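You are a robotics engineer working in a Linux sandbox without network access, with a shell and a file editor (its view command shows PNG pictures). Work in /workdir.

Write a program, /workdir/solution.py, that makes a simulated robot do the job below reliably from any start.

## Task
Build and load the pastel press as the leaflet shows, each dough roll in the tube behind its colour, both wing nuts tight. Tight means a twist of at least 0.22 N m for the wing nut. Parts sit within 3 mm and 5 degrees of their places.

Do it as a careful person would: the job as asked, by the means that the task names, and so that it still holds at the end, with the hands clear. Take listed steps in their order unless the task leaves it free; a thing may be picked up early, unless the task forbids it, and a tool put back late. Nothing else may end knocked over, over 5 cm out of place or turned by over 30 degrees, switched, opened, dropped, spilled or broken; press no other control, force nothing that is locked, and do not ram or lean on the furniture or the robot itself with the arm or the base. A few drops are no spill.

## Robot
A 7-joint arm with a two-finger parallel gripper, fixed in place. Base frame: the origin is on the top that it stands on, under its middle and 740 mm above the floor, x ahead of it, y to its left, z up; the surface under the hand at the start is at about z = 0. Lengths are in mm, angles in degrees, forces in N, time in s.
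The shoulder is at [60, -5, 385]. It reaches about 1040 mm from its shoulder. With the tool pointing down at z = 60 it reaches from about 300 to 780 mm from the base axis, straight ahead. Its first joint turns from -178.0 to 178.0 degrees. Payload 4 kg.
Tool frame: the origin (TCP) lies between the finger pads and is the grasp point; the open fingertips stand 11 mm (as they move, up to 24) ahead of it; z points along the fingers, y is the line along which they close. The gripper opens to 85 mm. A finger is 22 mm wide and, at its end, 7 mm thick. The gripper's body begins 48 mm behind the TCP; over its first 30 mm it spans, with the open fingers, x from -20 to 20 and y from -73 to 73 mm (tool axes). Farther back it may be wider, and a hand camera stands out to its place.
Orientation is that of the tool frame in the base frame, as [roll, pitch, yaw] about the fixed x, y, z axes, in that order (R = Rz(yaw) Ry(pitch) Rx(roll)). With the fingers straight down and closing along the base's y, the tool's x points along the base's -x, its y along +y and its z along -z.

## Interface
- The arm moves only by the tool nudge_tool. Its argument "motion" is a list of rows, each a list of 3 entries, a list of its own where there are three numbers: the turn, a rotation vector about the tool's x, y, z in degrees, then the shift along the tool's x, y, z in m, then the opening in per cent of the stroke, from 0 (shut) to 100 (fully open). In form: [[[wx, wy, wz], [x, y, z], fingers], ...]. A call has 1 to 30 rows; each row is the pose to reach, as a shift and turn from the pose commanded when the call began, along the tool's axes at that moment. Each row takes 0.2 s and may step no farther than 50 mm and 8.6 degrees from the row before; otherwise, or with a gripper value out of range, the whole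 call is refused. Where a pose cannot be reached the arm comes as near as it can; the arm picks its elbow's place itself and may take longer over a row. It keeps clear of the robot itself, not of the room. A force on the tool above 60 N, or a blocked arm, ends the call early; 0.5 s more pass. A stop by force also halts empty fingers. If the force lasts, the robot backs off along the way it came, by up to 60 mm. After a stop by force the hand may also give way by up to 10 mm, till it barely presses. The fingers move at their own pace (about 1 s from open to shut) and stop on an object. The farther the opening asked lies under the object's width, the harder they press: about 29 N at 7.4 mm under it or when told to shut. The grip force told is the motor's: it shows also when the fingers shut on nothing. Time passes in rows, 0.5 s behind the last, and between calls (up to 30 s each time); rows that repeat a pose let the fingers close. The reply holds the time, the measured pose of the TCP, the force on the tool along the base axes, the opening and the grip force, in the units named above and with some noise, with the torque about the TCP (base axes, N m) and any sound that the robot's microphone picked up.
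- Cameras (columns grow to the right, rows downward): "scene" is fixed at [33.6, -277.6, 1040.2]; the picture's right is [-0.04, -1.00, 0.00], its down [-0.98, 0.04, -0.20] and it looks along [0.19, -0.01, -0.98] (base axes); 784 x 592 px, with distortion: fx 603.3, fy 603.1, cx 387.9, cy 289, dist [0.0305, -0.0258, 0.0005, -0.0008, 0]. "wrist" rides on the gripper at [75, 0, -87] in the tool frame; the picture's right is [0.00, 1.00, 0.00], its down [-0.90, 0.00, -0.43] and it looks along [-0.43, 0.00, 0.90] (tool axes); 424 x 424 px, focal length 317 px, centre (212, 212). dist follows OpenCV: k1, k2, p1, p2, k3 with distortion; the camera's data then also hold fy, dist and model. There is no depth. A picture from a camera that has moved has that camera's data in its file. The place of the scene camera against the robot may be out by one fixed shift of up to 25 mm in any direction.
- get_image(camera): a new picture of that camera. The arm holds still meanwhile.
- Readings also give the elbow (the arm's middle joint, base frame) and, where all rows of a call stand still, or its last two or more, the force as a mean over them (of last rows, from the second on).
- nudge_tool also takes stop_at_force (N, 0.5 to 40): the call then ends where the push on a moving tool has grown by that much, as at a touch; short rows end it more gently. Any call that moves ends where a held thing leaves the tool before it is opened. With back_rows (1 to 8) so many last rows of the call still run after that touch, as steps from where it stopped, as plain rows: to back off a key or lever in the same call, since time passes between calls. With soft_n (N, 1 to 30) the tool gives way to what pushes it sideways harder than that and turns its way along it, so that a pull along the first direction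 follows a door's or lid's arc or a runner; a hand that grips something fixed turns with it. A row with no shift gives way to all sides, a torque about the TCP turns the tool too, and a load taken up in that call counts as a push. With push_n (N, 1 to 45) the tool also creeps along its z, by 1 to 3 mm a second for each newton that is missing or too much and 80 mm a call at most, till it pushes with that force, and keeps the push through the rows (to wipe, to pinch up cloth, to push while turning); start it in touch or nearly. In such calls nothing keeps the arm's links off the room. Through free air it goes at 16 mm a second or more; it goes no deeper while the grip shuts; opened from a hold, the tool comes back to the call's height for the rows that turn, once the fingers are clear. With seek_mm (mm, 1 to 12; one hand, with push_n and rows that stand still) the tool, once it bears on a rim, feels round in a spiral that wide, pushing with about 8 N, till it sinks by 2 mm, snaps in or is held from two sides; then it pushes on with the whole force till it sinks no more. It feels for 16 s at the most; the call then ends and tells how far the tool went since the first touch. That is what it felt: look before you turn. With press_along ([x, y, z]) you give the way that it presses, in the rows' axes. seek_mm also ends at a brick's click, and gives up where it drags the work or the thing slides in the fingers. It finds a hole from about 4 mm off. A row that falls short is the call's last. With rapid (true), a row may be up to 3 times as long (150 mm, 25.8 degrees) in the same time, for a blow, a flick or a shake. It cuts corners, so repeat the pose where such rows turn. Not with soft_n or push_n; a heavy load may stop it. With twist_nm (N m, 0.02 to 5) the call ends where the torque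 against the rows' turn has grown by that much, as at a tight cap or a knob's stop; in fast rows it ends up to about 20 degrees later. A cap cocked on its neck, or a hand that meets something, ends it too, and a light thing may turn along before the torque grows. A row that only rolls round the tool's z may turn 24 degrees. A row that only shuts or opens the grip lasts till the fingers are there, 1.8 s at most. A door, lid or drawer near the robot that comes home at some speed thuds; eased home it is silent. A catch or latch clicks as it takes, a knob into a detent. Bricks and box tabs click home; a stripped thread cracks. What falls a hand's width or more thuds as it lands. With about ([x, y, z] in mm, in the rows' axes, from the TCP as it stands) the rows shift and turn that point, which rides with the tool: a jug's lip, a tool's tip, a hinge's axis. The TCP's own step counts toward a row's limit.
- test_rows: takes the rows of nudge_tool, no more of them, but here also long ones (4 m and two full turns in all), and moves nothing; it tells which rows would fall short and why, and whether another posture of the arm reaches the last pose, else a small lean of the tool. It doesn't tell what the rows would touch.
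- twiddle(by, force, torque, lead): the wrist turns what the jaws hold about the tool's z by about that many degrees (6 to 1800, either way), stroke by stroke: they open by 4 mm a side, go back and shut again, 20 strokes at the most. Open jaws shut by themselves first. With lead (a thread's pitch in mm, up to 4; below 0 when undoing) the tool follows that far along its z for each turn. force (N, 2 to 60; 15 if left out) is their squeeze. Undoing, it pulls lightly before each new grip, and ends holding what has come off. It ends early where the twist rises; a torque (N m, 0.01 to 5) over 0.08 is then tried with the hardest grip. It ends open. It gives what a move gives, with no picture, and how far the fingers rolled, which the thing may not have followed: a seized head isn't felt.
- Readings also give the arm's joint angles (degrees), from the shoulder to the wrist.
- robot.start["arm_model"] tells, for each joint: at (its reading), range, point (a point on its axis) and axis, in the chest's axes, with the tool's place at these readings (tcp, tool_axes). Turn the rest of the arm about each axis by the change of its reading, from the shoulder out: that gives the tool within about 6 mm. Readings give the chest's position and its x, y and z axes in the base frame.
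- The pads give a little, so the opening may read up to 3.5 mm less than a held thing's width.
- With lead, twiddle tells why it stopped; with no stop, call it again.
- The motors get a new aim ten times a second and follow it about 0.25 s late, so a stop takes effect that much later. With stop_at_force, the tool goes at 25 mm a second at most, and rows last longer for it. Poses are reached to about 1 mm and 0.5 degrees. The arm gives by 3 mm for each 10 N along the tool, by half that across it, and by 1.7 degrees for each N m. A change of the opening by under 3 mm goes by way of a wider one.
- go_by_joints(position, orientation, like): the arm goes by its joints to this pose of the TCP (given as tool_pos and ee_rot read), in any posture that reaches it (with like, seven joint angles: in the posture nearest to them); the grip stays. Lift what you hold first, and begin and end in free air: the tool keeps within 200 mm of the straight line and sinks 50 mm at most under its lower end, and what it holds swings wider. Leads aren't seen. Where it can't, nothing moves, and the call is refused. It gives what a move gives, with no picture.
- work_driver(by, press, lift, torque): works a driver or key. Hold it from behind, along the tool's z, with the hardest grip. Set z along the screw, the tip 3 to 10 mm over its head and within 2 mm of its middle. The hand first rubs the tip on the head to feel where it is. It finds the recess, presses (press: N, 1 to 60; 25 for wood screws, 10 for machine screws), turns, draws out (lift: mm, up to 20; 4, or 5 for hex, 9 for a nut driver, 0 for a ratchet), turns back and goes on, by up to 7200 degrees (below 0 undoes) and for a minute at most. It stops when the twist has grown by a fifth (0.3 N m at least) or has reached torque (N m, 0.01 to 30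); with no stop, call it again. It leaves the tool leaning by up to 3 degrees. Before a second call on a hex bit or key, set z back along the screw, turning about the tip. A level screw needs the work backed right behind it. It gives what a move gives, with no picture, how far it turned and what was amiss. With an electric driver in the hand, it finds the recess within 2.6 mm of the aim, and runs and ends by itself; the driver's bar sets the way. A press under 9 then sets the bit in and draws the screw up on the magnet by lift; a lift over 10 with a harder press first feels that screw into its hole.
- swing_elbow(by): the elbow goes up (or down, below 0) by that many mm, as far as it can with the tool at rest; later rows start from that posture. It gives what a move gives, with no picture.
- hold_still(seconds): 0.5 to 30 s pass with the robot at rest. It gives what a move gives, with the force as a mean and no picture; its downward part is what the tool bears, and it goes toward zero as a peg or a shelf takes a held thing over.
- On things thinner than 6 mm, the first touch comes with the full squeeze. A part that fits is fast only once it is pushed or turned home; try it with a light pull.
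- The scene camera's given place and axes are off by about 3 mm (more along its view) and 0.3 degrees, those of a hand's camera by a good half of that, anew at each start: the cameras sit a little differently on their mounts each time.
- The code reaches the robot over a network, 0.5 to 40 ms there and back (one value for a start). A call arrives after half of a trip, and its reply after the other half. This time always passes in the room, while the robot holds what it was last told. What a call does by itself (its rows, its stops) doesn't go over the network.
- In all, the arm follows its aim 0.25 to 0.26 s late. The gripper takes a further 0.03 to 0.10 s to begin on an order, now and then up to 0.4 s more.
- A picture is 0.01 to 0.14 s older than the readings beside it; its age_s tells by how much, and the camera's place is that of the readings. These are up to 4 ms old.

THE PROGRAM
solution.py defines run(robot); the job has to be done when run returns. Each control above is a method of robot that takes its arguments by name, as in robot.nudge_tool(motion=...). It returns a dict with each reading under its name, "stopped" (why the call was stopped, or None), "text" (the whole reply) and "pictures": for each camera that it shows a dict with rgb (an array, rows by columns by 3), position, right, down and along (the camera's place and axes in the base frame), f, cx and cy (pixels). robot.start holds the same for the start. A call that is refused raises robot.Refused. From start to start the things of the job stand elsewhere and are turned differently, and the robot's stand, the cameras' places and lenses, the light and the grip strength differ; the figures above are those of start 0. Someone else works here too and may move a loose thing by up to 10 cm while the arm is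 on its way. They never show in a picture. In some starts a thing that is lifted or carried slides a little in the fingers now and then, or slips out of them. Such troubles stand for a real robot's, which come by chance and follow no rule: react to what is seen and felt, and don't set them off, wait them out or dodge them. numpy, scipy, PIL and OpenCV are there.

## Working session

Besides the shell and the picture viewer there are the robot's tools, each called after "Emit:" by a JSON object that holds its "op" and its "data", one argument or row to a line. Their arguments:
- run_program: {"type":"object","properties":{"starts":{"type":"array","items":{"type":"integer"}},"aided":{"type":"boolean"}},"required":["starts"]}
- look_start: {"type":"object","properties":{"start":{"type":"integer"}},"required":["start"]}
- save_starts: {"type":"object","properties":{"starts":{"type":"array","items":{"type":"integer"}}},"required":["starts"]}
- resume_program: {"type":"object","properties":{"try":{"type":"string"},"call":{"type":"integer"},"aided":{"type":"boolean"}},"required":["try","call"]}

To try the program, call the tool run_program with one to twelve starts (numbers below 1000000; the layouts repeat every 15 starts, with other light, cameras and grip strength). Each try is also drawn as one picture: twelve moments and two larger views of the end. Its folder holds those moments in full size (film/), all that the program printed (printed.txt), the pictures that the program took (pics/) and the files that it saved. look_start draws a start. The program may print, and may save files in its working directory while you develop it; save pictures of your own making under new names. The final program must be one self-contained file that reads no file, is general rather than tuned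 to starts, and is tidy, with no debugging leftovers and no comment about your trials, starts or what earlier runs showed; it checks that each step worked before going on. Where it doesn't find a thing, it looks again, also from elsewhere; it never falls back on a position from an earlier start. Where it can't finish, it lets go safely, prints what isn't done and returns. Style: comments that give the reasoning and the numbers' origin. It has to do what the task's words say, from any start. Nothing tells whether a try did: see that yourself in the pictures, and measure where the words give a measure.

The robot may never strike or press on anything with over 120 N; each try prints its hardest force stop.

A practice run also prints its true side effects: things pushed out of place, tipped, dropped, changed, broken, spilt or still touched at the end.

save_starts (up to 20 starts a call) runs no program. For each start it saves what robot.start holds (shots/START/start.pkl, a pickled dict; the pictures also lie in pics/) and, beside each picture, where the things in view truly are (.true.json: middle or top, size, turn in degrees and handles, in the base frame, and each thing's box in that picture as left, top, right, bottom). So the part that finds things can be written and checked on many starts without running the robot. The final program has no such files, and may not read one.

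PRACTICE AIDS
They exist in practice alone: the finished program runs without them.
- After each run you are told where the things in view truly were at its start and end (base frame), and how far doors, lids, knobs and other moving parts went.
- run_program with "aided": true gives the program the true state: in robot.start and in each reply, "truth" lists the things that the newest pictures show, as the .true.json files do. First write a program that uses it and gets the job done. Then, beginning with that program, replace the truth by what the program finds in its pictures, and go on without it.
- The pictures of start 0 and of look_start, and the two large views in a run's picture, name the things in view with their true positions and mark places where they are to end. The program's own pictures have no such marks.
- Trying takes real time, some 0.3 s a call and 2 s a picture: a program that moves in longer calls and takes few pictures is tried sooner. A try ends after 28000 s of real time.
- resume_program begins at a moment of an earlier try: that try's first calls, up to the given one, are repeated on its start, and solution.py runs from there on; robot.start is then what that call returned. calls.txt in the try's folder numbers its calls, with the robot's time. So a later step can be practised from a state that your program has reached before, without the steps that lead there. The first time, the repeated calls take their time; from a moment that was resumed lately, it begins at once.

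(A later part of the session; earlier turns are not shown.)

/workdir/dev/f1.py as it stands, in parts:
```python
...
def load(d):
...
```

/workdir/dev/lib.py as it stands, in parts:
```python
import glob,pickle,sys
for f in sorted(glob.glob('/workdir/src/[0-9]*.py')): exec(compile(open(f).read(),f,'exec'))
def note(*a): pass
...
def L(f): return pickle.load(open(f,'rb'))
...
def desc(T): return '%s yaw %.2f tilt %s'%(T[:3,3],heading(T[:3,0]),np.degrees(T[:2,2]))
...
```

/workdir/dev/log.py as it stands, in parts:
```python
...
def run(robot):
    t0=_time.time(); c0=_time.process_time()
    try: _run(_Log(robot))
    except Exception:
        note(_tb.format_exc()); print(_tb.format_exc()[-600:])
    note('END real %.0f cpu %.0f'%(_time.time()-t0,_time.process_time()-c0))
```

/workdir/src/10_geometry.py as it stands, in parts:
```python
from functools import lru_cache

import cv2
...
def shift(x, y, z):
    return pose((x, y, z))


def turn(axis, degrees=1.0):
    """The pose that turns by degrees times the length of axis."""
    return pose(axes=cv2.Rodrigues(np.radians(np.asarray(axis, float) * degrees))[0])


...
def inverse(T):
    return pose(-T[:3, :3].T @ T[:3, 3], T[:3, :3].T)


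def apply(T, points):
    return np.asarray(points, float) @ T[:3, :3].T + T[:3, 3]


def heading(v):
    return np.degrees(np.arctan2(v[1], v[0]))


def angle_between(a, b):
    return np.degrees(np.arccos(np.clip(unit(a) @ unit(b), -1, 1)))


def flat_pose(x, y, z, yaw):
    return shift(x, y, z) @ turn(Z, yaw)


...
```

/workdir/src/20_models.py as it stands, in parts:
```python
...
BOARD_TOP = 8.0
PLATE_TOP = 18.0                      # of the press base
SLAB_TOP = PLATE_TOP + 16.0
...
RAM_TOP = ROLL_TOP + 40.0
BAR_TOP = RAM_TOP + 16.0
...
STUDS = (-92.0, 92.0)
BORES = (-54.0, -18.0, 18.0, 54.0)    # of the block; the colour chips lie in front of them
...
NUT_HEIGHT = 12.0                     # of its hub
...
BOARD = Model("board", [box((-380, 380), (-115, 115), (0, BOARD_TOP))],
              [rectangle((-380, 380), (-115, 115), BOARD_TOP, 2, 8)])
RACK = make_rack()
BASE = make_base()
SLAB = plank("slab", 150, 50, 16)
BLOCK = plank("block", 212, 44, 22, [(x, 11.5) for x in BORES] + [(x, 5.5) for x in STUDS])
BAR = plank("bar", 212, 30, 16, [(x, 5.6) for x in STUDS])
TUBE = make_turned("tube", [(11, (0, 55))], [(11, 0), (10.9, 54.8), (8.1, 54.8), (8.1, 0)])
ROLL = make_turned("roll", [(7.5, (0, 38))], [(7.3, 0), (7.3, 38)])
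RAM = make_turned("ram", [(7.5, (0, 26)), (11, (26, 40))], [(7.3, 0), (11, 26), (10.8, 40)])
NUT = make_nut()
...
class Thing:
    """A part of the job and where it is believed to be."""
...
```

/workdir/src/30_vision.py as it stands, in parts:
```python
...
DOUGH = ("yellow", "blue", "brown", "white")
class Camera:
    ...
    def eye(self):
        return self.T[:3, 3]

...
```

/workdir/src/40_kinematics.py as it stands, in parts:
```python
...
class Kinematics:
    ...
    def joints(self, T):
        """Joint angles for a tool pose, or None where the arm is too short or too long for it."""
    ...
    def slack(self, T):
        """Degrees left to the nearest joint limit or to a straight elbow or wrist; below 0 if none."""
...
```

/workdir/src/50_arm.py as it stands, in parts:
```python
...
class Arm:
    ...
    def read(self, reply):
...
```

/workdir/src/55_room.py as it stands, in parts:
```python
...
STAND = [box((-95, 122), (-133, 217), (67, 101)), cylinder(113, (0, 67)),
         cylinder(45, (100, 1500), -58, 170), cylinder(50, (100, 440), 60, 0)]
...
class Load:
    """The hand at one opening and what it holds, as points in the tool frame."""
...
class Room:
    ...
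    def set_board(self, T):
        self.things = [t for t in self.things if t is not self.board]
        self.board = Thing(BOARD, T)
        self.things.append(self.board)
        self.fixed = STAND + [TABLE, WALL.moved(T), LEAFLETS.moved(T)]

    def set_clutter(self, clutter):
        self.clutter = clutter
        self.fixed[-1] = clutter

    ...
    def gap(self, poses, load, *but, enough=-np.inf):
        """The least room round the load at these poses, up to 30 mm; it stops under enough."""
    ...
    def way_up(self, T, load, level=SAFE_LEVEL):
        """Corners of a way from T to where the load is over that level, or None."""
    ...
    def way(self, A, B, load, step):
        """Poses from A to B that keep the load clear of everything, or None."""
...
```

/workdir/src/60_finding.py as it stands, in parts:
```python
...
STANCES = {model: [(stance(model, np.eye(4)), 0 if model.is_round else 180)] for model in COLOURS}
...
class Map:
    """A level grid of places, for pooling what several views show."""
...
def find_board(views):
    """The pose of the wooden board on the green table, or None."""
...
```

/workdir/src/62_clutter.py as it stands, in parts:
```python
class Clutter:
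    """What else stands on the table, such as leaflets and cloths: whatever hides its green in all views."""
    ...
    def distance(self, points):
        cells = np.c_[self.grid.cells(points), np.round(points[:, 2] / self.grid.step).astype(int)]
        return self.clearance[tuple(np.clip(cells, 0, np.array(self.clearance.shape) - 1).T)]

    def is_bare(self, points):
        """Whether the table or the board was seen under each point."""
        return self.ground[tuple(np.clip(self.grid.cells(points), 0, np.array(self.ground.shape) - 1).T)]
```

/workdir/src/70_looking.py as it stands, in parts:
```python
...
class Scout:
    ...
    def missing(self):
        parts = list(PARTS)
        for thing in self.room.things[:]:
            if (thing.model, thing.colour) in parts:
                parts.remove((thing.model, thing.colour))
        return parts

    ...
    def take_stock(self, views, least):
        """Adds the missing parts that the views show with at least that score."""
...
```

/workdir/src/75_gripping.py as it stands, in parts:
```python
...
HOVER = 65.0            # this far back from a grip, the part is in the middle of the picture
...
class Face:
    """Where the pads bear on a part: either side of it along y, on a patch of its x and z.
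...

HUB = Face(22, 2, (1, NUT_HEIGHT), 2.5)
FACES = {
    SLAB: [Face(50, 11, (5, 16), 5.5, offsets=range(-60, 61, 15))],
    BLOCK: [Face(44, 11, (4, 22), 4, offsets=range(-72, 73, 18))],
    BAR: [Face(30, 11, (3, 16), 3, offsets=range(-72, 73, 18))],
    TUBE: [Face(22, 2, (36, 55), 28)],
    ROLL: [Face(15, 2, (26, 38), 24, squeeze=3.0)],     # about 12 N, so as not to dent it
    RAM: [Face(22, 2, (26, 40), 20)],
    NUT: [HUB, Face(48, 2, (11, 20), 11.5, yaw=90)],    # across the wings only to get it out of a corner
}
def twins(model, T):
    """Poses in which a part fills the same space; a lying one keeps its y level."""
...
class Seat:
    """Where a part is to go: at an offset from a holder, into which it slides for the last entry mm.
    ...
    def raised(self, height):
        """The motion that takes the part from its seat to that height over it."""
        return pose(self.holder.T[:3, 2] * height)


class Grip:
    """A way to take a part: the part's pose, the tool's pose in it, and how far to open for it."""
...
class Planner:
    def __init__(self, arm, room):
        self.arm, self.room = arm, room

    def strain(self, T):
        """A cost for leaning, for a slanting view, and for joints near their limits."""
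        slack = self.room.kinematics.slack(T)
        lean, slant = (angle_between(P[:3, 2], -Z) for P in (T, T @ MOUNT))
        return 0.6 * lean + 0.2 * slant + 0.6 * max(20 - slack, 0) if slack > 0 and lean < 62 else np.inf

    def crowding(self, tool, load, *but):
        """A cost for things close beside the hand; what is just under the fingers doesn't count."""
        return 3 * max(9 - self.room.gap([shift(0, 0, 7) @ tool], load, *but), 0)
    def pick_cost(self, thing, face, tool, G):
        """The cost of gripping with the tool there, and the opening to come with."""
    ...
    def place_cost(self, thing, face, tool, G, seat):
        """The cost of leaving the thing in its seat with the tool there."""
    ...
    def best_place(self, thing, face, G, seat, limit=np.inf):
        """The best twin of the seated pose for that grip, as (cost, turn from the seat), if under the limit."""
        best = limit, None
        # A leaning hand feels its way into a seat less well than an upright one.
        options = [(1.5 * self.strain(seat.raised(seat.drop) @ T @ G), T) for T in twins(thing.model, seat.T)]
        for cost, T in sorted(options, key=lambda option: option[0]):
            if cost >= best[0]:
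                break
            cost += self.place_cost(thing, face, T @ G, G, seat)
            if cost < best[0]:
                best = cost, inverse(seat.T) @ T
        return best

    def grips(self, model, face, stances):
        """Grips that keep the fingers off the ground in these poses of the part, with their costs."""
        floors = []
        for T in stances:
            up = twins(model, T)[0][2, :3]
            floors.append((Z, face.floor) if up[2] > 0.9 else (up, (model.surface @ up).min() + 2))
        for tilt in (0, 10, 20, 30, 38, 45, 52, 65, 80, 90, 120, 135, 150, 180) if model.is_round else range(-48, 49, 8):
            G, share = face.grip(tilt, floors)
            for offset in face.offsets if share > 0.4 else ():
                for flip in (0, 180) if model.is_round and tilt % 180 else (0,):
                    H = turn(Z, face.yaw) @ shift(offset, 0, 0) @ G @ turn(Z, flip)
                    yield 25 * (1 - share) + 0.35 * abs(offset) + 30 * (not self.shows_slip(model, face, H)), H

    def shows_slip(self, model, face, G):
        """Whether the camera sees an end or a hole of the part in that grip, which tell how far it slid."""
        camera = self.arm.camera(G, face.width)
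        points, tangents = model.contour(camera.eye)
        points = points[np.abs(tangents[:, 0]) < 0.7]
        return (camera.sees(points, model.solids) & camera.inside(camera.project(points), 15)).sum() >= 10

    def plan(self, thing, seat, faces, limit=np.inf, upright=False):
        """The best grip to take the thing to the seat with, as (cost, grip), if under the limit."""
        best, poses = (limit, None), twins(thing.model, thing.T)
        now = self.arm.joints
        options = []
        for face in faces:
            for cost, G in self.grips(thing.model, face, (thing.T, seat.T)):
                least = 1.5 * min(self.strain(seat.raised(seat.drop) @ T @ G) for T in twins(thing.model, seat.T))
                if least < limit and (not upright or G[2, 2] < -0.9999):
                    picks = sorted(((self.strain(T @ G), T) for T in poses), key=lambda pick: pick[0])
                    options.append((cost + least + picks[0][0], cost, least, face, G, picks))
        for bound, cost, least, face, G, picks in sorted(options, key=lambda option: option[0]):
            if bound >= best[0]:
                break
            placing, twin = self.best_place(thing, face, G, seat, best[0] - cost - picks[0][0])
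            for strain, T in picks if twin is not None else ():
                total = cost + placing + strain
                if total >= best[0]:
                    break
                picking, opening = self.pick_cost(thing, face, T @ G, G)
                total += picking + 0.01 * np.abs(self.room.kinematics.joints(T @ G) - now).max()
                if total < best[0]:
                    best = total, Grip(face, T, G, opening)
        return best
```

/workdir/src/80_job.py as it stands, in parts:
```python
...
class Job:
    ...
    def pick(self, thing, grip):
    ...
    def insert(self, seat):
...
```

```bash
cd /workdir; cat runs/010_start2/notes.txt | head -40; cut -c1-150 runs/010_start2/log.txt | head -40
```

```text
11 t20 found base 0.82
11 t20 found rack 0.85
11 t20 found block 0.68
11 t20 found bar 0.93
11 t20 found slab 0.62
11 t20 found tube 0.78
11 t20 found tube 0.72
11 t20 found tube 0.71
11 t20 found tube 0.62
11 t20 found yellow roll 0.63
11 t20 found blue roll 0.68
11 t20 found brown roll 0.69
11 t20 found ram 0.77
11 t20 found ram 0.64
11 t20 found ram 0.61
11 t20 found ram 0.53
11 t20 found wing nut 0.63
11 t20 found wing nut 0.62
17 t57 mount [-0.41  0.57  2.73] [ 0.06  0.06 -0.04] base [401.63 -93.79   8.5 ] yaw -45.01 tilt [-0.02 -0.03]
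27 t78 straighten [  8.1  33.5 -60.8 114.1   4.7  46.2  82.7] True
32 t90 found white roll 0.51
32 t90 -- slab inf None
32 t90 Traceback (most recent call last):
  File "solution.py", line 1851, in run
    try: _run(_Log(robot))
         ~~~~^^^^^^^^^^^^^
  File "solution.py", line 1805, in run
    Job(robot).do()
    ~~~~~~~~~~~~~^^
  File "solution.py", line 1792, in do
    self.put(SLAB, None, Seat(base, shift(0, 0, PLATE_TOP), 4))
    ~~~~~~~~^^^^^^^^^^^^^^^^^^^^^^^^^^^^^^^^^^^^^^^^^^^^^^^^^^^
  File "solution.py", line 1784, in put
    self.pick(thing, grip)
    ~~~~~~~~~^^^^^^^^^^^^^
  File "solution.py", line 1705, in pick
    thing.T = grip.T
              ^^^^^^
AttributeError: 'NoneType' object has no attribute 'T'

0 start {} => t: 0.0 | tool_pos: [494.2, -226.4, 306.4] | ee_rot: [-180.0, 0.1, -180.0] | contact_force: [0.6, -0.1, -0.4] | wrist_torque: [0.01, -0.0
1 nudge_tool {'rows': 9, 'last': [[-0.0, 0.0, -55.7], [0.0, 0.0, 0.0], 100.0]} => t: 2.5 | tool_pos: [494.7, -226.3, 306.3] | ee_rot: [179.9, 0.0, -12
2 nudge_tool {'rows': 12, 'last': [[14.3, 22.8, -63.2], [-78.71, -139.66, 27.9], 100.0]} => t: 8.1 | tool_pos: [653.7, -239.2, 278.1] | ee_rot: [180.0
3 get_image {'camera': 'wrist'} => taken
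4 nudge_tool {'rows': 10, 'last': [[-0.0, -0.1, 0.0], [-260.97, 77.9, -125.06], 100.0]} => t: 11.0 | tool_pos: [441.4, -29.3, 279.6] | ee_rot: [179.9,
5 get_image {'camera': 'wrist'} => taken
6 nudge_tool {'rows': 10, 'last': [[-0.0, -0.0, 0.2], [-262.4, 77.26, -124.33], 100.0]} => t: 13.9 | tool_pos: [230.0, 184.6, 278.3] | ee_rot: [-179.9
7 get_image {'camera': 'wrist'} => taken
8 nudge_tool {'rows': 11, 'last': [[-13.0, -0.1, 27.0], [312.96, 99.92, 148.53], 100.0]} => t: 17.1 | tool_pos: [313.8, -166.2, 279.0] | ee_rot: [179.
9 get_image {'camera': 'wrist'} => taken
10 nudge_tool {'rows': 9, 'last': [[0.2, 0.2, 0.1], [190.59, -214.28, 90.64], 100.0]} => t: 19.7 | tool_pos: [527.9, -378.5, 276.9] | ee_rot: [-179.9,
11 get_image {'camera': 'wrist'} => taken
12 nudge_tool {'rows': 11, 'last': [[12.9, -0.1, -27.1], [-289.6, 142.54, -112.56], 100.0]} => t: 48.8 | tool_pos: [385.9, -68.4, 255.5] | ee_rot: [-1
13 get_image {'camera': 'wrist'} => taken
14 nudge_tool {'rows': 15, 'last': [[2.5, -10.4, -95.1], [-35.04, -70.39, 8.3], 100.0]} => t: 52.7 | tool_pos: [433.4, -8.4, 231.9] | ee_rot: [162.7, 
15 get_image {'camera': 'wrist'} => taken
16 nudge_tool {'rows': 16, 'last': [[52.2, 30.7, 13.8], [-107.18, 147.98, 74.49], 100.0]} => t: 56.9 | tool_pos: [431.9, -204.7, 217.6] | ee_rot: [-14
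17 get_image {'camera': 'wrist'} => taken
18 nudge_tool {'rows': 12, 'last': [[-54.3, 18.8, 38.2], [112.03, 276.65, -252.31], 100.0]} => t: 66.0 | tool_pos: [618.8, -541.8, 277.5] | ee_rot: [-
19 get_image {'camera': 'wrist'} => taken
20 nudge_tool {'rows': 8, 'last': [[9.3, 6.0, 4.5], [40.98, -239.5, 29.35], 100.0]} => t: 68.3 | tool_pos: [780.1, -360.0, 269.2] | ee_rot: [-168.0, -
21 get_image {'camera': 'wrist'} => taken
22 nudge_tool {'rows': 11, 'last': [[20.1, -10.8, -56.6], [-254.4, -127.75, -139.77], 100.0]} => t: 71.3 | tool_pos: [591.6, -106.2, 278.6] | ee_rot: 
23 get_image {'camera': 'wrist'} => taken
24 nudge_tool {'rows': 9, 'last': [[13.0, -0.0, -27.0], [-66.61, -275.01, -32.01], 100.0]} => t: 74.0 | tool_pos: [389.3, 96.2, 279.0] | ee_rot: [-179
25 get_image {'camera': 'wrist'} => taken
26 nudge_tool {'rows': 15, 'last': [[38.8, -0.1, -81.2], [99.6, -310.44, 48.0], 100.0]} => t: 77.8 | tool_pos: [176.0, 347.6, 278.2] | ee_rot: [-179.9
27 get_image {'camera': 'wrist'} => taken
28 go_by_joints {'position': [np.float64(175.9725105934783), np.float64(346.994276618276), np.float64(278.463240849621)], 'orientation': [np.float64(-
29 nudge_tool {'rows': 23, 'last': [[-51.6, 0.1, 108.3], [-181.36, -464.33, -86.09], 100.0]} => t: 86.7 | tool_pos: [117.2, -155.2, 278.5] | ee_rot: [
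30 get_image {'camera': 'wrist'} => taken
31 nudge_tool {'rows': 10, 'last': [[-13.0, -0.1, 27.1], [73.87, 274.66, 34.97], 100.0]} => t: 89.6 | tool_pos: [324.2, -352.6, 278.4] | ee_rot: [-179
32 get_image {'camera': 'wrist'} => taken
```

```bash
cd /workdir; cat > dev/state.py <<'E'
import sys; sys.path.insert(0,'/workdir/dev')
from f1 import *
import lib
class FakeRobot:
    def __init__(s,st): s.start=st
BY={m.name:m for m in (BOARD,RACK,BASE,SLAB,BLOCK,BAR,TUBE,ROLL,RAM,NUT)}
def job_for(n):
    d=glob.glob(f'runs/00[89]_start{n}')[0]; st,views,truth=load(d)
    job=Job(FakeRobot(st)); room=job.room; f=f'dev/cache/{n}.pkl'
    try:
        B,things=L(f); room.set_board(B)
        room.things+=[Thing(BY[m],T,c) for m,T,c in things]
        room.rack=next(t for t in room.things if t.model is RACK); room.press=[t for t in room.things if t.model is BASE]
    except FileNotFoundError:
        room.set_board(find_board(views)); job.scout.take_stock(views,0.45); job.scout.take_stock(views,0.3)
        pickle.dump((room.board.T,[(t.model.name,t.T,t.colour) for t in room.things if t is not room.board]),open(f,'wb'))
    room.set_clutter(Clutter(views,room))
    return job
if __name__=='__main__':
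    for n in sys.argv[1:]: print(n,[(m.name,c) for m,c in job_for(n).scout.missing()])
E
mkdir -p dev/cache; export OMP_NUM_THREADS=1; (python3 dev/state.py 15 16 17 18 19 20 21 22 & python3 dev/state.py 23 24 25 26 27 28 29; wait)
cat > dev/p1.py <<'E'
import sys; sys.path.insert(0,'/workdir/dev')
from state import *
job=job_for(17); room=job.room; pl=job.planner
slab=next(t for t in room.things if t.model is SLAB); seat=Seat(room.press[0],shift(0,0,PLATE_TOP),4); face=FACES[SLAB][0]
for c,G in list(pl.grips(SLAB,face,(slab.T,seat.T)))[40:70:2]:
    T=twins(SLAB,slab.T)
    print(round(c),G[:3,3],round(angle_between(G[:3,2],-Z)),[round(min(99,pl.strain(t@G))) for t in T],[pl.pick_cost(slab,face,t@G,G) for t in T],pl.best_place(slab,face,G,seat)[0], room.gap([T[0]@G],Load(50),slab),room.gap([seat.T@G],Load(50),slab))
E
python3 dev/p1.py
```

```text
23 []
24 []
25 []
26 []
27 []
28 []
29 []
15 []
16 []
17 []
18 []
19 []
20 []
21 []
22 []
9 [ 5.25  0.   28.83] 16 [99, 99] [(inf, None), (inf, None)] inf 5.412571313563879 -4.414017995394682
49 [35.25  0.   28.83] 16 [99, 99] [(inf, None), (inf, None)] inf 5.376933362100019 -7.837050237851187
30 [65.25  0.   28.83] 16 [99, 99] [(inf, None), (inf, None)] inf 5.341295410636167 -8.247721349673576
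22 [-42.49   0.    28.39] 8 [99, 99] [(inf, None), (inf, None)] 28.31066548931029 -6.456743556793029 1.9982916832145596
11 [-12.49   0.    28.39] 8 [99, 99] [(inf, None), (inf, None)] inf 5.882676488687412 -2.006587648813215
41 [17.51  0.   28.39] 8 [99, 99] [(inf, None), (inf, None)] inf 5.847038537223552 -1.975362971356141
22 [47.51  0.   28.39] 8 [99, 99] [(inf, None), (inf, None)] inf 5.811400585759692 -6.921578137677878
23 [-60.     0.    26.56] 0 [99, 99] [(inf, None), (inf, None)] 36.295083773731676 -17.876164033956698 1.4999999999999982
13 [-30.     0.    26.56] 0 [99, 99] [(inf, None), (inf, None)] inf -3.751382866019739 -4.346264346378687
2 [-0.    0.   26.56] 0 [99, 99] [(inf, None), (inf, None)] inf 5.365944726797519 -4.448641832545001
13 [30.    0.   26.56] 0 [99, 99] [(inf, None), (inf, None)] inf 5.330306775333661 -1.0000000000000488
23 [60.    0.   26.56] 0 [99, 99] [(inf, None), (inf, None)] inf 5.2946688238698005 -7.00000000000003
22 [-47.51   0.    28.39] 8 [99, 99] [(inf, None), (inf, None)] inf -13.964061831243441 -0.24610510933509744
11 [-17.51   0.    28.39] 8 [99, 99] [(inf, None), (inf, None)] inf -1.2518952826159313 -4.359862570183579
41 [12.49  0.   28.39] 8 [99, 99] [(inf, None), (inf, None)] inf 5.871926726984817 -4.153125971836765
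```

```bash
cd /workdir; cat >> src/75_gripping.py <<'E'

    def spots(self, thing, rest, period):
        """Seats on the bare table or board with plenty of room round them, the handiest first."""
        room, model = self.room, thing.model
        places = Map(room.board.T, (-520, 521), (-280, 121), 20).places.reshape(-1, 3)
        solids = room.fixed[:len(STAND)] + room.fixed[-1:] + room.solids(thing, room.board)
        free = np.min([s.distance(places * (1, 1, 0) + z * Z) for s in solids for z in (14, 80)], 0)
        # The arm is at its ease 450 mm from its shoulder.
        out = np.linalg.norm((places - room.kinematics.shoulder)[:, :2], axis=1)
        costs = np.abs(out - 450) + 0.15 * np.linalg.norm(places - thing.middle, axis=1) - 2 * np.minimum(free, model.radius + 70)
        taken = []
        for place in places[np.argsort(costs)[:300]]:
            if len(taken) < 5 and all(np.linalg.norm(place - other) > 70 for other in taken):
                seats = []
                for yaw in range(0, period or 1, 30):
                    T = flat_pose(*place[:2], 0, heading(place) + yaw) @ rest
                    points = apply(T, model.surface)
                    rim = np.vstack([points + apply(turn(Z, a), 12 * X) for a in range(0, 360, 90)])
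                    levels = room.levels(rim, thing)
                    points += levels.max() * Z
                    if (np.ptp(levels) < 0.5 and levels.max() < BOARD_TOP + 2 and room.clutter.is_bare(rim).all()
                            and min(s.distance(points).min() for s in solids) > 25):
                        seats.append(Seat(room.board, inverse(room.board.T) @ shift(0, 0, levels.mean()) @ T))
                taken += [place] * bool(seats)
                yield from seats

    def onward(self, thing, stop, seat, limit):
        """The cost of going on from a stop to the seat."""
        here, thing.T = thing.T, stop.T
        cost = self.plan(thing, seat, FACES[thing.model][:1], limit, thing.model is NUT)[0]
        thing.T = here
        return cost

    def choose(self, thing, seat):
        """(cost, grip, where to): the seat, or a stop on the table where the grip can be changed."""
        model = thing.model
        cost, grip = self.plan(thing, seat, FACES[model][:1], upright=model is NUT)
        if cost < EASY:
            return cost, grip, seat
        # The wrist turns a part over by a quarter at a time, so a ram on its head is laid down first.
        on_head = model is RAM and thing.T[2, 2] < -0.9
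        limit = np.inf if on_head else min(cost - 25, EASY)
        for stop in self.spots(thing, *STANCES[model][-1 if on_head else 0]):
            first, detour = self.plan(thing, stop, FACES[model])
            if detour:
                goal = next(self.spots(thing, *STANCES[model][0]), seat) if on_head else seat
                if self.onward(thing, stop, goal, limit) < limit:
                    return first + EASY, detour, stop
        return cost, grip, seat
E
sed -i 's/^LIFT = 28.0 .*/&\nEASY = 70.0             # a grip that costs no more, about 25 degrees of lean, beats changing it on the way/' src/75_gripping.py
cat > dev/p2.py <<'E'
import sys; sys.path.insert(0,'/workdir/dev')
from state import *
for n in sys.argv[1:]:
    job=job_for(n); room=job.room; pl=job.planner; base=room.press[0]; out=f'{n}:'; t00=time.time()
    def put(model,colour,seat):
        global out
        for k in range(4):
            t0=time.time()
            things=[t for t in room.things if t.model is model and t.colour==colour and t not in room.press]
            thing=things[0]; cost,grip,to=pl.choose(thing,seat)
            if grip is None: out+=f' [{model.name} FAIL]'; break
            lean=angle_between((grip.T@grip.G)[:3,2],-Z)
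            out+=f' {model.name[:3] if k==0 else ""}{">" if to is not seat else ""}{cost:.0f}/{lean:.0f}°'+(f'({time.time()-t0:.0f}s)' if time.time()-t0>2 else '')
            thing.T=to.T
            if to is seat: break
        thing.T=seat.T; room.press.append(thing); return thing
    put(SLAB,None,Seat(base,shift(0,0,PLATE_TOP),4))
    block=put(BLOCK,None,Seat(base,shift(0,0,SLAB_TOP),106))
    tubes=[put(TUBE,None,Seat(block,shift(x,0,0),22)) for x in BORES]
    for t,c in zip(tubes,DOUGH): put(ROLL,c,Seat(t,np.eye(4),55,33))
    for t in tubes: put(RAM,None,Seat(t,shift(0,0,38),17))
    put(BAR,None,Seat(base,shift(0,0,RAM_TOP),28))
    for x in STUDS: put(NUT,None,Seat(base,shift(x,0,BAR_TOP),12,12))
    print(out,f'{time.time()-t00:.0f}s',flush=True)
E
cat > dev/p2all.sh <<'E'
cd /workdir; export OMP_NUM_THREADS=1 OPENBLAS_NUM_THREADS=1; (python3 dev/p2.py 15 16 17 18 19 20 21 22 > /tmp/a.txt 2>&1 &  python3 dev/p2.py 23 24 25 26 27 28 29 > /tmp/b.txt 2>&1; wait); cat /tmp/a.txt /tmp/b.txt
E
timeout 560 bash dev/p2all.sh
```

```text
(no output)
```

```bash
cd /workdir; pkill -f dev/p2.py; cat /tmp/a.txt /tmp/b.txt
```

```text
15: [slab FAIL] [block FAIL] tub60/20°(6s) tub63/20°(6s) tub56/10°(3s) tub65/20°(3s) rol41/10°(2s) rol36/10° rol35/10°(3s) rol39/10°(2s) ram39/10° ram38/10°(3s) ram48/10° ram39/10°(2s) bar83/16°(22s) win>97/0° 41/0° win>119/8° 38/0° 140s
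16: sla>165/20°(3s) 47/0° blo>134/16°(5s) 37/0° tub30/10°(2s) tub28/10°(4s) tub25/0°(2s) tub21/0° rol27/10° rol25/0°(3s) rol21/0°(2s) rol17/0°(2s) ram44/10° ram28/10° ram20/0°(2s) ram22/0° bar69/16° win>114/8° 34/0° win25/0° 36s
17: [slab FAIL] blo71/16°(7s) tub31/10°(3s) tub29/10°(6s) tub25/0°(3s) tub21/0°(2s) rol27/10° rol25/0°(4s) rol21/0°(2s) rol18/0°(2s) ram27/10° ram45/10° ram21/0°(3s) ram37/10° bar>213/42°(4s) 38/0° win29/0° win>113/8° 25/0° 58s
18: sla>138/12° 52/8° blo>151/15°(5s) 36/0° tub22/0°(3s) tub18/0°(2s) tub14/0°(2s) tub15/0°(2s) rol18/0°(3s) rol15/0°(3s) rol14/0°(2s) rol14/0°(3s) ram18/0°(3s) ram27/10° ram18/0°(3s) ram14/0°(2s) bar69/16° win>114/8° 32/0° win24/0° 39s
19: [slab FAIL] blo79/16°(24s) tub37/10° tub32/10° tub33/10°(3s) tub35/10°(2s) rol28/10°(6s) rol28/10° rol29/10° rol30/10° ram27/10° ram28/10° ram29/10° ram31/10° bar69/18° win25/0° win>117/8° 35/0° 87s
20: sla>166/24°(3s) 46/8° blo68/16° tub34/10° tub30/10°(2s) tub28/10° tub27/0°(5s) rol30/10°(2s) rol27/10° rol24/10°(2s) rol23/0°(4s) ram30/10°(2s) ram26/10°(2s) [ram FAIL] ram22/0°(6s) [bar FAIL] win>114/8° 42/0° win21/0° 124s
21: sla>175/18°(10s) 56/16° blo>152/16°(6s) 59/8° tub30/0°(6s) tub30/10°(4s) tub31/10°(2s) tub33/10°(3s) rol26/0°(5s) rol26/10° rol26/10°(3s) rol27/10°(2s) ram27/10° ram27/10° ram>154/53°(3s) 26/10° ram27/10°(2s) bar63/8° win30/0° win>96/0° 32/0° 54s
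23: sla28/8° blo25/8° tub30/10° tub26/10° tub30/10° tub30/10° rol57/20°(2s) rol40/10° rol60/20°(2s) [roll FAIL] ram54/20° ram21/0°(5s) ram22/10°(2s) ram26/10° bar27/0° win27/0° win19/0° 25s
24: sla44/8° blo32/1° tub33/10° tub25/0°(5s) tub36/10° tub44/10°(2s) rol61/20°(3s) rol34/10° rol65/20° rol56/20°(3s) ram13/0°(5s) ram23/0°(4s) ram23/0°(4s) [ram FAIL] bar39/1° win18/0° win21/0° 47s
25: sla>141/15°(4s) 63/16° blo>152/16°(10s) 61/16° tub31/0°(6s) tub29/10°(2s) tub31/10°(3s) tub33/10°(4s) rol26/10°(3s) rol24/10° rol26/10°(3s) rol27/10°(2s) ram25/10°(3s) ram25/10°(2s) ram31/10° [ram FAIL] bar62/8° win32/0° win31/0° 60s
26: sla>174/24°(8s) 59/16° blo>141/16°(4s) 57/8° tub31/10° tub31/10°(2s) tub28/10° tub36/10° rol27/10°(2s) rol27/10° rol25/10° rol24/10° ram29/10° ram27/10° ram24/10° ram24/10° bar>151/15°(3s) 38/0° win25/0° win>114/8° 27/0° 36s
27: [slab FAIL] blo180/48°(56s) tub58/20°(3s) tub49/10°(3s) tub36/10°(3s) tub69/10°(3s) rol40/10° rol36/10° rol33/10°(2s) rol34/10° ram40/10° ram35/10° ram33/10° ram33/10° bar66/16° [wing nut FAIL] win45/0° 106s
28: [slab FAIL] blo>135/17°(3s) 68/16° tub35/10° tub36/10°(3s) tub34/10° tub38/10°(3s) rol31/10°(3s) rol30/10°(2s) rol29/10° rol30/0°(4s) ram30/10° ram31/10° ram29/10° ram29/0°(4s) [bar FAIL] win33/0° win>113/8° 30/0° 143s
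29: [slab FAIL] blo>138/17°(8s) 70/16° tub39/10°(2s) tub38/10°(3s) tub35/10°(2s) tub41/10°(2s) rol34/10° rol33/10° rol31/10° rol30/10° ram33/10° ram37/10° ram30/10°(2s) ram29/10° bar69/15° win>124/16° 41/0° win>98/0° 31/0° 61s
```

```bash
cd /workdir; cat > dev/p3.py <<'E'
import sys; sys.path.insert(0,'/workdir/dev')
from state import *
from collections import Counter
def nearest(room,poses,load,*but):
    names=['plate','pedestal','pole','column','table','wall','clutter']; al=list(zip(names,room.fixed))+[(str(t),s) for t in room.things if t not in but and t is not load.thing for s in t.solids()]
    best=(99,)
    for k,T in enumerate(poses):
        P=apply(T,load.points)
        for nme,s in al:
            d=s.distance(P)-load.spare; i=d.argmin()
            if d[i]<best[0]: best=(d[i],nme,k,load.points[i].round())
    return best
for a in sys.argv[1:]:
    n,name,*k=a.split(','); job=job_for(n); room=job.room; pl=job.planner
    things=[t for t in room.things if str(t).endswith(name)]; thing=things[int(k[0]) if k else 0]; model=thing.model
    print('==',a,desc(thing.T),'board',apply(inverse(room.board.T),thing.middle).round(),'z axis',thing.T[:3,2]); C=Counter(); near={}
    for face in FACES[model]:
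      for c,G in pl.grips(model,face,(thing.T,thing.T)):
        for T in twins(model,thing.T):
            tool=T@G
            if pl.strain(tool)==np.inf: C['reach']+=1; continue
            lifted=[shift(0,0,h)@tool for h in (0,14,28)]; app=[tool@shift(0,0,-b) for b in (0,10,24,42,HOVER)]
            if min(room.kinematics.slack(P) for P in lifted+app)<=0: C['reach2']+=1; continue
            g=nearest(room,lifted,Load(face.width),thing)
            if g[0]>=0.8: g=nearest(room,app,Load(face.width+7))
            if g[0]<1.5:
                C[g[1]]+=1
                if g[0]>near.get(g[1],(-99,))[0]: near[g[1]]=(round(g[0],1),g[2],g[3],round(angle_between(tool[:3,2],-Z)))
            elif not room.way_up(app[-1],Load(face.width+7)): C['up open']+=1
            elif not room.way_up(lifted[-1],Load(face.width,thing,G)): C['up held']+=1
            else: C['ok']+=1; near.setdefault('ok',[]).append((round(c),round(pl.strain(tool)),round(angle_between(tool[:3,2],-Z))))
    print(dict(C)); print({k:(sorted(v,key=lambda e:e[0]+e[1])[:3] if k=='ok' else v) for k,v in near.items()})
E
export OMP_NUM_THREADS=1; (python3 dev/p3.py 15,slab 15,block 17,slab 19,slab 27,slab 28,slab 29,slab >/tmp/a.txt & python3 dev/p3.py 20,bar 28,bar 18,bar 20,ram,2 24,ram,3 25,ram,3 "23,white roll" > /tmp/b.txt; wait); cat /tmp/a.txt /tmp/b.txt
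```

```text
== 15,slab [181.93   1.31   6.71] yaw -89.97 tilt [0.34 0.13] board [-251.  -81.   15.] z axis [0.01 0.   1.  ]
{'reach2': 29, 'plate': 30, 'reach': 175}
{'plate': (np.float64(-10.6), 0, array([ 14.,  67., -61.]), 32)}
== 15,block [262.45   6.27   7.55] yaw -90.17 tilt [-0.02 -0.03] board [-255.   -0.   19.] z axis [-0. -0.  1.]
{'block': 11, 'reach2': 40, 'reach': 134, 'up open': 4, 'ok': 23, 'base': 19, 'clutter': 3}
{'block': (np.float64(1.2), 0, array([ 18., -26., -17.]), 48), 'ok': [(8, 35, 32), (8, 36, 32), (9, 38, 40)], 'base': (np.float64(0.0), 0, array([  78.,   28., -156.]), 24), 'clutter': (np.float64(1.5), 2, array([  97.,  -13., -104.]), 40)}
== 17,slab [200.82  56.47   7.98] yaw -45.02 tilt [-0.05 -0.15] board [-249.  -80.   16.] z axis [-0. -0.  1.]
{'reach2': 29, 'reach': 172, 'plate': 7, 'base': 26}
{'plate': (np.float64(-3.1), 1, array([-14.,  57., -20.]), 40), 'base': (np.float64(-0.5), 0, array([  33.,  -37., -139.]), 32)}
== 19,slab [198.49 -92.83   9.27] yaw -90.52 tilt [0.34 0.28] board [-250.  -80.   17.] z axis [0.01 0.   1.  ]
{'reach': 183, 'reach2': 17, 'up open': 1, 'ok': 26, 'base': 6, 'slab': 1}
{'ok': [(12, 35, 24), (14, 36, 32), (14, 37, 40)], 'base': (np.float64(-1.4), 0, array([ 87., -13., -83.]), 48), 'slab': (np.float64(-1.6), 0, array([ 87.,  13., -83.]), 48)}
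== 27,slab [ -5.76 395.75   3.31] yaw 175.95 tilt [0.12 9.7 ] board [-306.  135.   11.] z axis [0.   0.17 0.99]
{'ok': 226, 'clutter': 6, 'slab': 2}
{'ok': [(2, 12, 10), (2, 12, 10), (6, 12, 13)], 'clutter': (np.float64(-1.0), 3, array([  78.,   46., -165.]), 42), 'slab': (np.float64(-1.6), 0, array([ 87.,  13., -83.]), 49)}
== 28,slab [172.53 -90.19   7.12] yaw -89.87 tilt [-0.04 -0.15] board [-249.  -81.   15.] z axis [-0. -0.  1.]
{'reach2': 14, 'reach': 191, 'ok': 5, 'plate': 22, 'base': 2}
{'ok': [(30, 34, 32), (34, 33, 24), (35, 32, 32)], 'plate': (np.float64(-3.8), 1, array([-14.,  57., -20.]), 48), 'base': (np.float64(-1.0), 0, array([ 87., -13., -83.]), 48)}
== 29,slab [162.79  92.68   7.52] yaw -45.11 tilt [ 0.15 -0.15] board [-250.  -83.   16.] z axis [ 0. -0.  1.]
{'plate': 22, 'reach2': 29, 'reach': 170, 'up held': 2, 'ok': 8, 'base': 3}
{'plate': (np.float64(-5.0), 1, array([-14.,  57., -20.]), 48), 'ok': [(14, 43, 40), (15, 44, 48), (20, 42, 40)], 'base': (np.float64(-1.7), 0, array([ 87., -13., -83.]), 48)}
== 20,bar [303.96 199.94   7.  ] yaw -28.83 tilt [-4.94 -6.93] board [-276.   93.   15.] z axis [-0.09 -0.12  0.99]
{'reach': 138, 'board': 73, 'block': 8, 'reach2': 15}
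{'board': (np.float64(0.3), 0, array([11., 22., 24.]), 17), 'block': (np.float64(-2.4), 0, array([-14.,  47., -17.]), 50)}
== 28,bar [341.66 -69.27   2.54] yaw -76.86 tilt [-2.9   0.24] board [-268.   88.   11.] z axis [-0.05  0.    1.  ]
{'reach': 146, 'board': 76, 'reach2': 10, 'clutter': 2}
{'board': (np.float64(-2.1), 0, array([11., 22., 24.]), 15), 'clutter': (np.float64(-7.0), 0, array([  69.,  -46., -139.]), 49)}
== 18,bar [ 99.46 334.88   7.23] yaw -0.00 tilt [ 0.28 -1.33] board [-253.   71.   15.] z axis [ 0.   -0.02  1.  ]
{'reach': 136, 'ok': 87, 'block': 2, 'wing nut': 3, 'bar': 6}
{'ok': [(8, 28, 24), (8, 29, 24), (14, 26, 16)], 'block': (np.float64(1.5), 0, array([ 14.,  50., -18.]), 48), 'wing nut': (np.float64(-1.2), 0, array([ 79.,   4., -86.]), 48), 'bar': (np.float64(-2.3), 0, array([ 87.,  -4., -83.]), 48)}
== 20,ram,2 [ 772.85 -153.95   39.93] yaw 135.20 tilt [0.04 0.09] board [306. 176.  20.] z axis [ 0.  0. -1.]
{'reach': 586, 'tube': 10, 'clutter': 17, 'wall': 6, 'table': 3, 'ok': 2}
{'tube': (np.float64(1.4), 0, array([ -54.,  -10., -110.]), 45), 'clutter': (np.float64(-3.0), 0, array([  2., -18.,  24.]), 30), 'wall': (np.float64(-14.2), 0, array([ -41.,  -36., -360.]), 30), 'table': (np.float64(-14.0), 0, array([ 87., -13., -83.]), 60), 'ok': [(5, 19, 30), (5, 23, 30)]}
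== 24,ram,3 [344.11  27.86   7.43] yaw 95.53 tilt [-5.47 56.52] board [402.  80.  10.] z axis [-0.1   0.99  0.13]
{'reach': 19, 'tube': 4, 'board': 1, 'clutter': 2}
{'tube': (np.float64(-3.3), 0, array([ 20., -33., -48.]), 30), 'board': (np.float64(-1.5), 0, array([11., 18., 24.]), 17), 'clutter': (np.float64(-7.0), 0, array([  97.,  -13., -104.]), 38)}
== 25,ram,3 [501.52  87.7   39.9 ] yaw 177.97 tilt [-0.08  0.08] board [ 163. -168.   20.] z axis [-0.  0. -1.]
{'reach': 521, 'reach2': 7, 'clutter': 6, 'base': 2, 'blue roll': 3, 'table': 11, 'ok': 69, 'white roll': 3, 'ram': 1, 'yellow roll': 1}
{'clutter': (np.float64(-1.0), 4, array([ -54.,  -19., -119.]), 60), 'base': (np.float64(-5.1), 0, array([ 87.,  -4., -83.]), 45), 'blue roll': (np.float64(-5.5), 0, array([-20.,  14., -74.]), 60), 'table': (np.float64(-13.9), 0, array([ 87.,  13., -83.]), 60), 'ok': [(4, 12, 0), (4, 12, 0), (4, 12, 0)], 'white roll': (np.float64(-0.9), 0, array([ 64.,  13., -94.]), 45), 'ram': (np.float64(-9.6), 0, array([  97.,   -4., -104.]), 45), 'yellow roll': (np.float64(-5.1), 0, array([  90.,   13., -108.]), 45)}
== 23,white roll [322.45 110.33   7.48] yaw -179.88 tilt [-57.29  -0.36] board [ 146. -371.    7.] z axis [-1.   -0.01  0.  ]
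{'reach': 44, 'table': 2, 'clutter': 6}
{'table': (np.float64(-14.0), 0, array([ 87., -13., -83.]), 60), 'clutter': (np.float64(-7.0), 0, array([-18., -22., -27.]), 52)}
```

```bash
cd /workdir; python3 - <<'E'
p='src/75_gripping.py'; s=open(p).read()
a=s.index('    def grips(self'); b=s.index('    def shows_slip')
s=s[:a]+'''    def grips(self, model, face, stances, rough):
        """Grips that keep the fingers off the ground in these poses of the part, with their costs."""
        floors = []
        for T in stances:
            up = twins(model, T)[0][2, :3]
            floor = min(face.floor, 3.5) if rough and not model.is_round and face.yaw == 0 else face.floor
            floors.append((Z, floor) if up[2] > 0.9 else (up, (model.surface @ up).min() + 2))
        tilts = (0, 10, 20, 30, 38, 45, 52, 65, 80, 90, 105, 120, 130, 140, 150, 180) if model.is_round else range(-48, 49, 8)
        # Just to be moved, a flat part may be taken with the pads a little askew on its sides.
        rolls = (0, -6, 6, -10, 10) if rough and model.radius > 40 else (0,)
        for tilt in tilts:
            known = []
            # On uneven ground the fingers have to stay higher.
            for more in (0, 2.5, 5):
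                G, share = face.grip(tilt, [(up, level + more) for up, level in floors])
                if share < 0.4 or any(np.allclose(G, other) for other in known):
                    continue
                known.append(G)
                for offset, roll, flip in product(face.offsets, rolls[:1 if more else None],
                                                  (0, 180) if model.is_round and tilt % 180 else (0,)):
                    askew = shift(offset, 0, 3.5 + face.width / 2 * np.sin(np.radians(abs(roll)))) @ turn(X, roll)
                    H = turn(Z, face.yaw) @ askew @ shift(0, 0, -3.5) @ G @ turn(Z, flip)
                    blind = not rough and not self.shows_slip(model, face, H)
                    yield 25 * (1 - share) + more + 0.35 * abs(offset) + 5 * abs(roll) + 30 * blind, H

'''+s[b:]
a=s.index('    def plan(self'); b=s.index('    def spots')
s=s[:a]+'''    def plan(self, thing, seat, limit=np.inf):
        """The best grip to take the thing to the seat with, as (cost, grip), if under the limit."""
        model, rough = thing.model, seat.holder is self.room.board
        best, poses, goals = (limit, None), twins(model, thing.T), twins(model, seat.raised(seat.drop) @ seat.T)
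        options = []
        for face in FACES[model][:None if rough else 1]:
            for cost, G in self.grips(model, face, (thing.T, seat.T), rough):
                # A nut is turned about the tool's own axis.
                if cost < limit and (rough or model is not NUT or G[2, 2] < -0.9999):
                    least = 1.5 * min(self.strain(T @ G) for T in goals)
                    if cost + least < limit:
                        picks = sorted(((self.strain(T @ G), T) for T in poses), key=lambda pick: pick[0])
                        options.append((cost + least + picks[0][0], cost, least, face, G, picks))
        for bound, cost, least, face, G, picks in sorted(options, key=lambda option: option[0]):
            if bound >= best[0]:
                break
            placing = None
            for strain, T in picks:
                if cost + strain + (placing or least) >= best[0]:
                    break
                picking, opening = self.remembered(self.pick_cost, thing, face, T @ G, G)
                if opening:
                    placing = placing or self.best_place(thing, face, G, seat)[0]
                    total = cost + strain + picking + placing
                    total += 0.01 * np.abs(self.room.kinematics.joints(T @ G) - self.arm.joints).max()
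                    if total < best[0]:
                        best = total, Grip(face, T, G, opening)
        return best

'''+s[b:]
a=s.index('    def onward')
s=s[:a]+'''    def onward(self, thing, stop, seat, limit):
        """The cost of going on from a stop to the seat; a part that lies there may be stood up first."""
        here, thing.T = thing.T, stop.T
        cost = self.plan(thing, seat, limit)[0]
        if abs(stop.T[2, 2]) < 0.9:
            cost = min(cost, self.detour(thing, seat, STANCES[thing.model][0], cost)[0])
        thing.T = here
        return cost

    def detour(self, thing, seat, stance, limit):
        """The best stop on the table in that stance, as (cost, grip, stop), if under the limit."""
        best = limit, None, None
        for n, stop in enumerate(self.spots(thing, *stance)):
            if best[0] < DETOUR + EASY and best[1] or n >= (6 if best[0] < np.inf else 24):
                break
            # Setting a part down on the table asks for no precision, so that leg counts less.
            first, grip = self.plan(thing, stop, (best[0] - DETOUR) / 0.3)
            if grip:
                first = DETOUR + 0.3 * first
                cost = first + self.onward(thing, stop, seat, best[0] - first)
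                if cost < best[0] - 1:
                    best = cost, grip, stop
        return best

    def choose(self, thing, seat):
        """(cost, grip, where to): the seat, or a stop on the table where the grip can be changed."""
        self.memory = {}
        best = *self.plan(thing, seat), seat
        # The wrist turns a part over by a quarter at a time, so a ram on its head is laid down first.
        for stance in STANCES[thing.model]:
            if best[0] > EASY and stance[0][2, 2] > -0.9 and (best[2] is seat):
                best = min(best, self.detour(thing, seat, stance, best[0]), key=lambda option: option[0])
        return best
'''
s=s.replace('''            cost += self.place_cost(thing, face, T @ G, G, seat)''','''            cost += self.remembered(self.place_cost, thing, face, T @ G, G, seat)''')
s=s.replace('''        self.arm, self.room = arm, room

''','''        self.arm, self.room = arm, room
        self.memory = {}        # of costs, while nothing in the room changes

    def remembered(self, cost, thing, face, tool, G, *more):
        key = cost, thing, tool.round(3).tobytes(), G.round(3).tobytes()
        if key not in self.memory:
            self.memory[key] = cost(thing, face, tool, G, *more)
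        return self.memory[key]

''')
s=s.replace("EASY = 70.0             # a grip that costs no more, about 25 degrees of lean, beats changing it on the way",
"# Costs of grips count about one for each degree that the hand leans at both ends of the way.\nEASY = 60.0\nDETOUR = 25.0           # setting a part down on the way to change the grip")
s=s.replace('''    RAM: [Face(22, 2, (26, 40), 20)],''','''    RAM: [Face(22, 2, (26, 40), 20), Face(15, 2, (3, 21), 3)],''')
s=s.replace('''    NUT: [HUB, Face(48, 2, (11, 20), 11.5, yaw=90)],    # across the wings only to get it out of a corner''','''    NUT: [HUB, Face(48, 2, (11, 20), 11.5, yaw=90)],''')
s=s.replace('''HUB = Face(22, 2, (1, NUT_HEIGHT), 2.5)
FACES = {''','''# A part goes into the press held by its first face. The second only gets it out of a corner.
FACES = {''').replace("[HUB, Face","[Face(22, 2, (1, NUT_HEIGHT), 2.5), Face")
open(p,'w').write(s)
p='src/10_geometry.py'; s=open(p).read()
s=s.replace('''from functools import lru_cache
''','''import math
from functools import lru_cache
from itertools import product
''')
s=s.replace('''    return np.degrees(np.arctan2(v[1], v[0]))''','''    return math.degrees(math.atan2(v[1], v[0]))''')
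open(p,'w').write(s)
E
cat > /tmp/prof.py <<'E'
import sys,cProfile,pstats; sys.argv=['p2','17']
cProfile.run(open('/workdir/dev/p2.py').read(),'/tmp/prof')
pstats.Stats('/tmp/prof').sort_stats('cumtime').print_stats(32)
E
OMP_NUM_THREADS=1 timeout 500 python3 /tmp/prof.py | cut -c1-420 | grep -v '^$' | sed 's#/workdir/src/##' | cut -c1-400 | head -42
```

```text
17: sla>120/26°(31s) 52/8°(3s) blo71/16°(18s) tub31/10°(5s) tub29/10°(8s) tub25/0°(5s) tub21/0°(4s) rol27/10°(4s) rol25/0°(8s) rol21/0°(5s) rol18/0°(5s) ram27/10°(3s) ram45/10°(4s) ram21/0°(7s) ram37/10°(5s) bar>95/20°(21s) 38/0° win29/0° win>63/8°(3s) 25/0° 143s
Mon Dec 21 17:53:11 2026    /tmp/prof
         17907835 function calls (17852243 primitive calls) in 146.194 seconds
   Ordered by: cumulative time
   List reduced from 2735 to 32 due to restriction <32>
   ncalls  tottime  percall  cumtime  percall filename:lineno(function)
    546/1    0.019    0.000  146.201  146.201 {built-in method builtins.exec}
       17    0.002    0.000  142.632    8.390 <string>:5(put)
       20    0.004    0.000  142.627    7.131 75_gripping.py:254(choose)
       46    0.200    0.004  131.043    2.849 75_gripping.py:176(plan)
     1010    0.018    0.000   77.737    0.077 75_gripping.py:93(remembered)
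      516    0.050    0.000   66.260    0.128 75_gripping.py:109(pick_cost)
        4    0.007    0.002   65.521   16.380 75_gripping.py:239(detour)
     3195   14.021    0.004   60.940    0.019 55_room.py:81(gap)
     3682    0.202    0.000   58.271    0.016 55_room.py:98(free)
      610    0.177    0.000   52.359    0.086 55_room.py:112(way_up)
    58606    0.974    0.000   31.527    0.001 75_gripping.py:99(strain)
  1042189   26.778    0.000   26.778    0.000 {method 'reduce' of 'numpy.ufunc' objects}
    72930    9.947    0.000   24.656    0.000 10_geometry.py:83(distance)
    69530    0.791    0.000   23.477    0.000 40_kinematics.py:48(slack)
170635/133925    0.327    0.000   22.698    0.000 {built-in method builtins.min}
    69774    5.068    0.000   22.612    0.000 40_kinematics.py:28(joints)
    49447    0.302    0.000   20.976    0.000 75_gripping.py:185(<genexpr>)
    12234    0.860    0.000   20.687    0.002 75_gripping.py:144(grips)
   184596    3.180    0.000   18.204    0.000 10_geometry.py:54(angle_between)
     3935    0.302    0.000   15.328    0.004 75_gripping.py:169(shows_slip)
       13    0.001    0.000   14.255    1.097 75_gripping.py:230(onward)
       56    0.010    0.000   11.761    0.210 75_gripping.py:131(best_place)
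       19    0.755    0.040   11.573    0.609 75_gripping.py:205(spots)
   219134    2.298    0.000   11.506    0.000 10_geometry.py:33(turn)
       98    0.013    0.000   11.435    0.117 75_gripping.py:121(place_cost)
     2553    0.142    0.000   11.317    0.004 50_arm.py:9(straight)
   379923    3.763    0.000   11.285    0.000 10_geometry.py:17(unit)
   175818    0.644    0.000   11.179    0.000 75_gripping.py:102(<genexpr>)
    12014    0.121    0.000   10.898    0.001 {built-in method builtins.sorted}
    26348    0.179    0.000   10.767    0.000 75_gripping.py:187(<genexpr>)
    21631    0.519    0.000    9.913    0.000 10_geometry.py:68(between)
```

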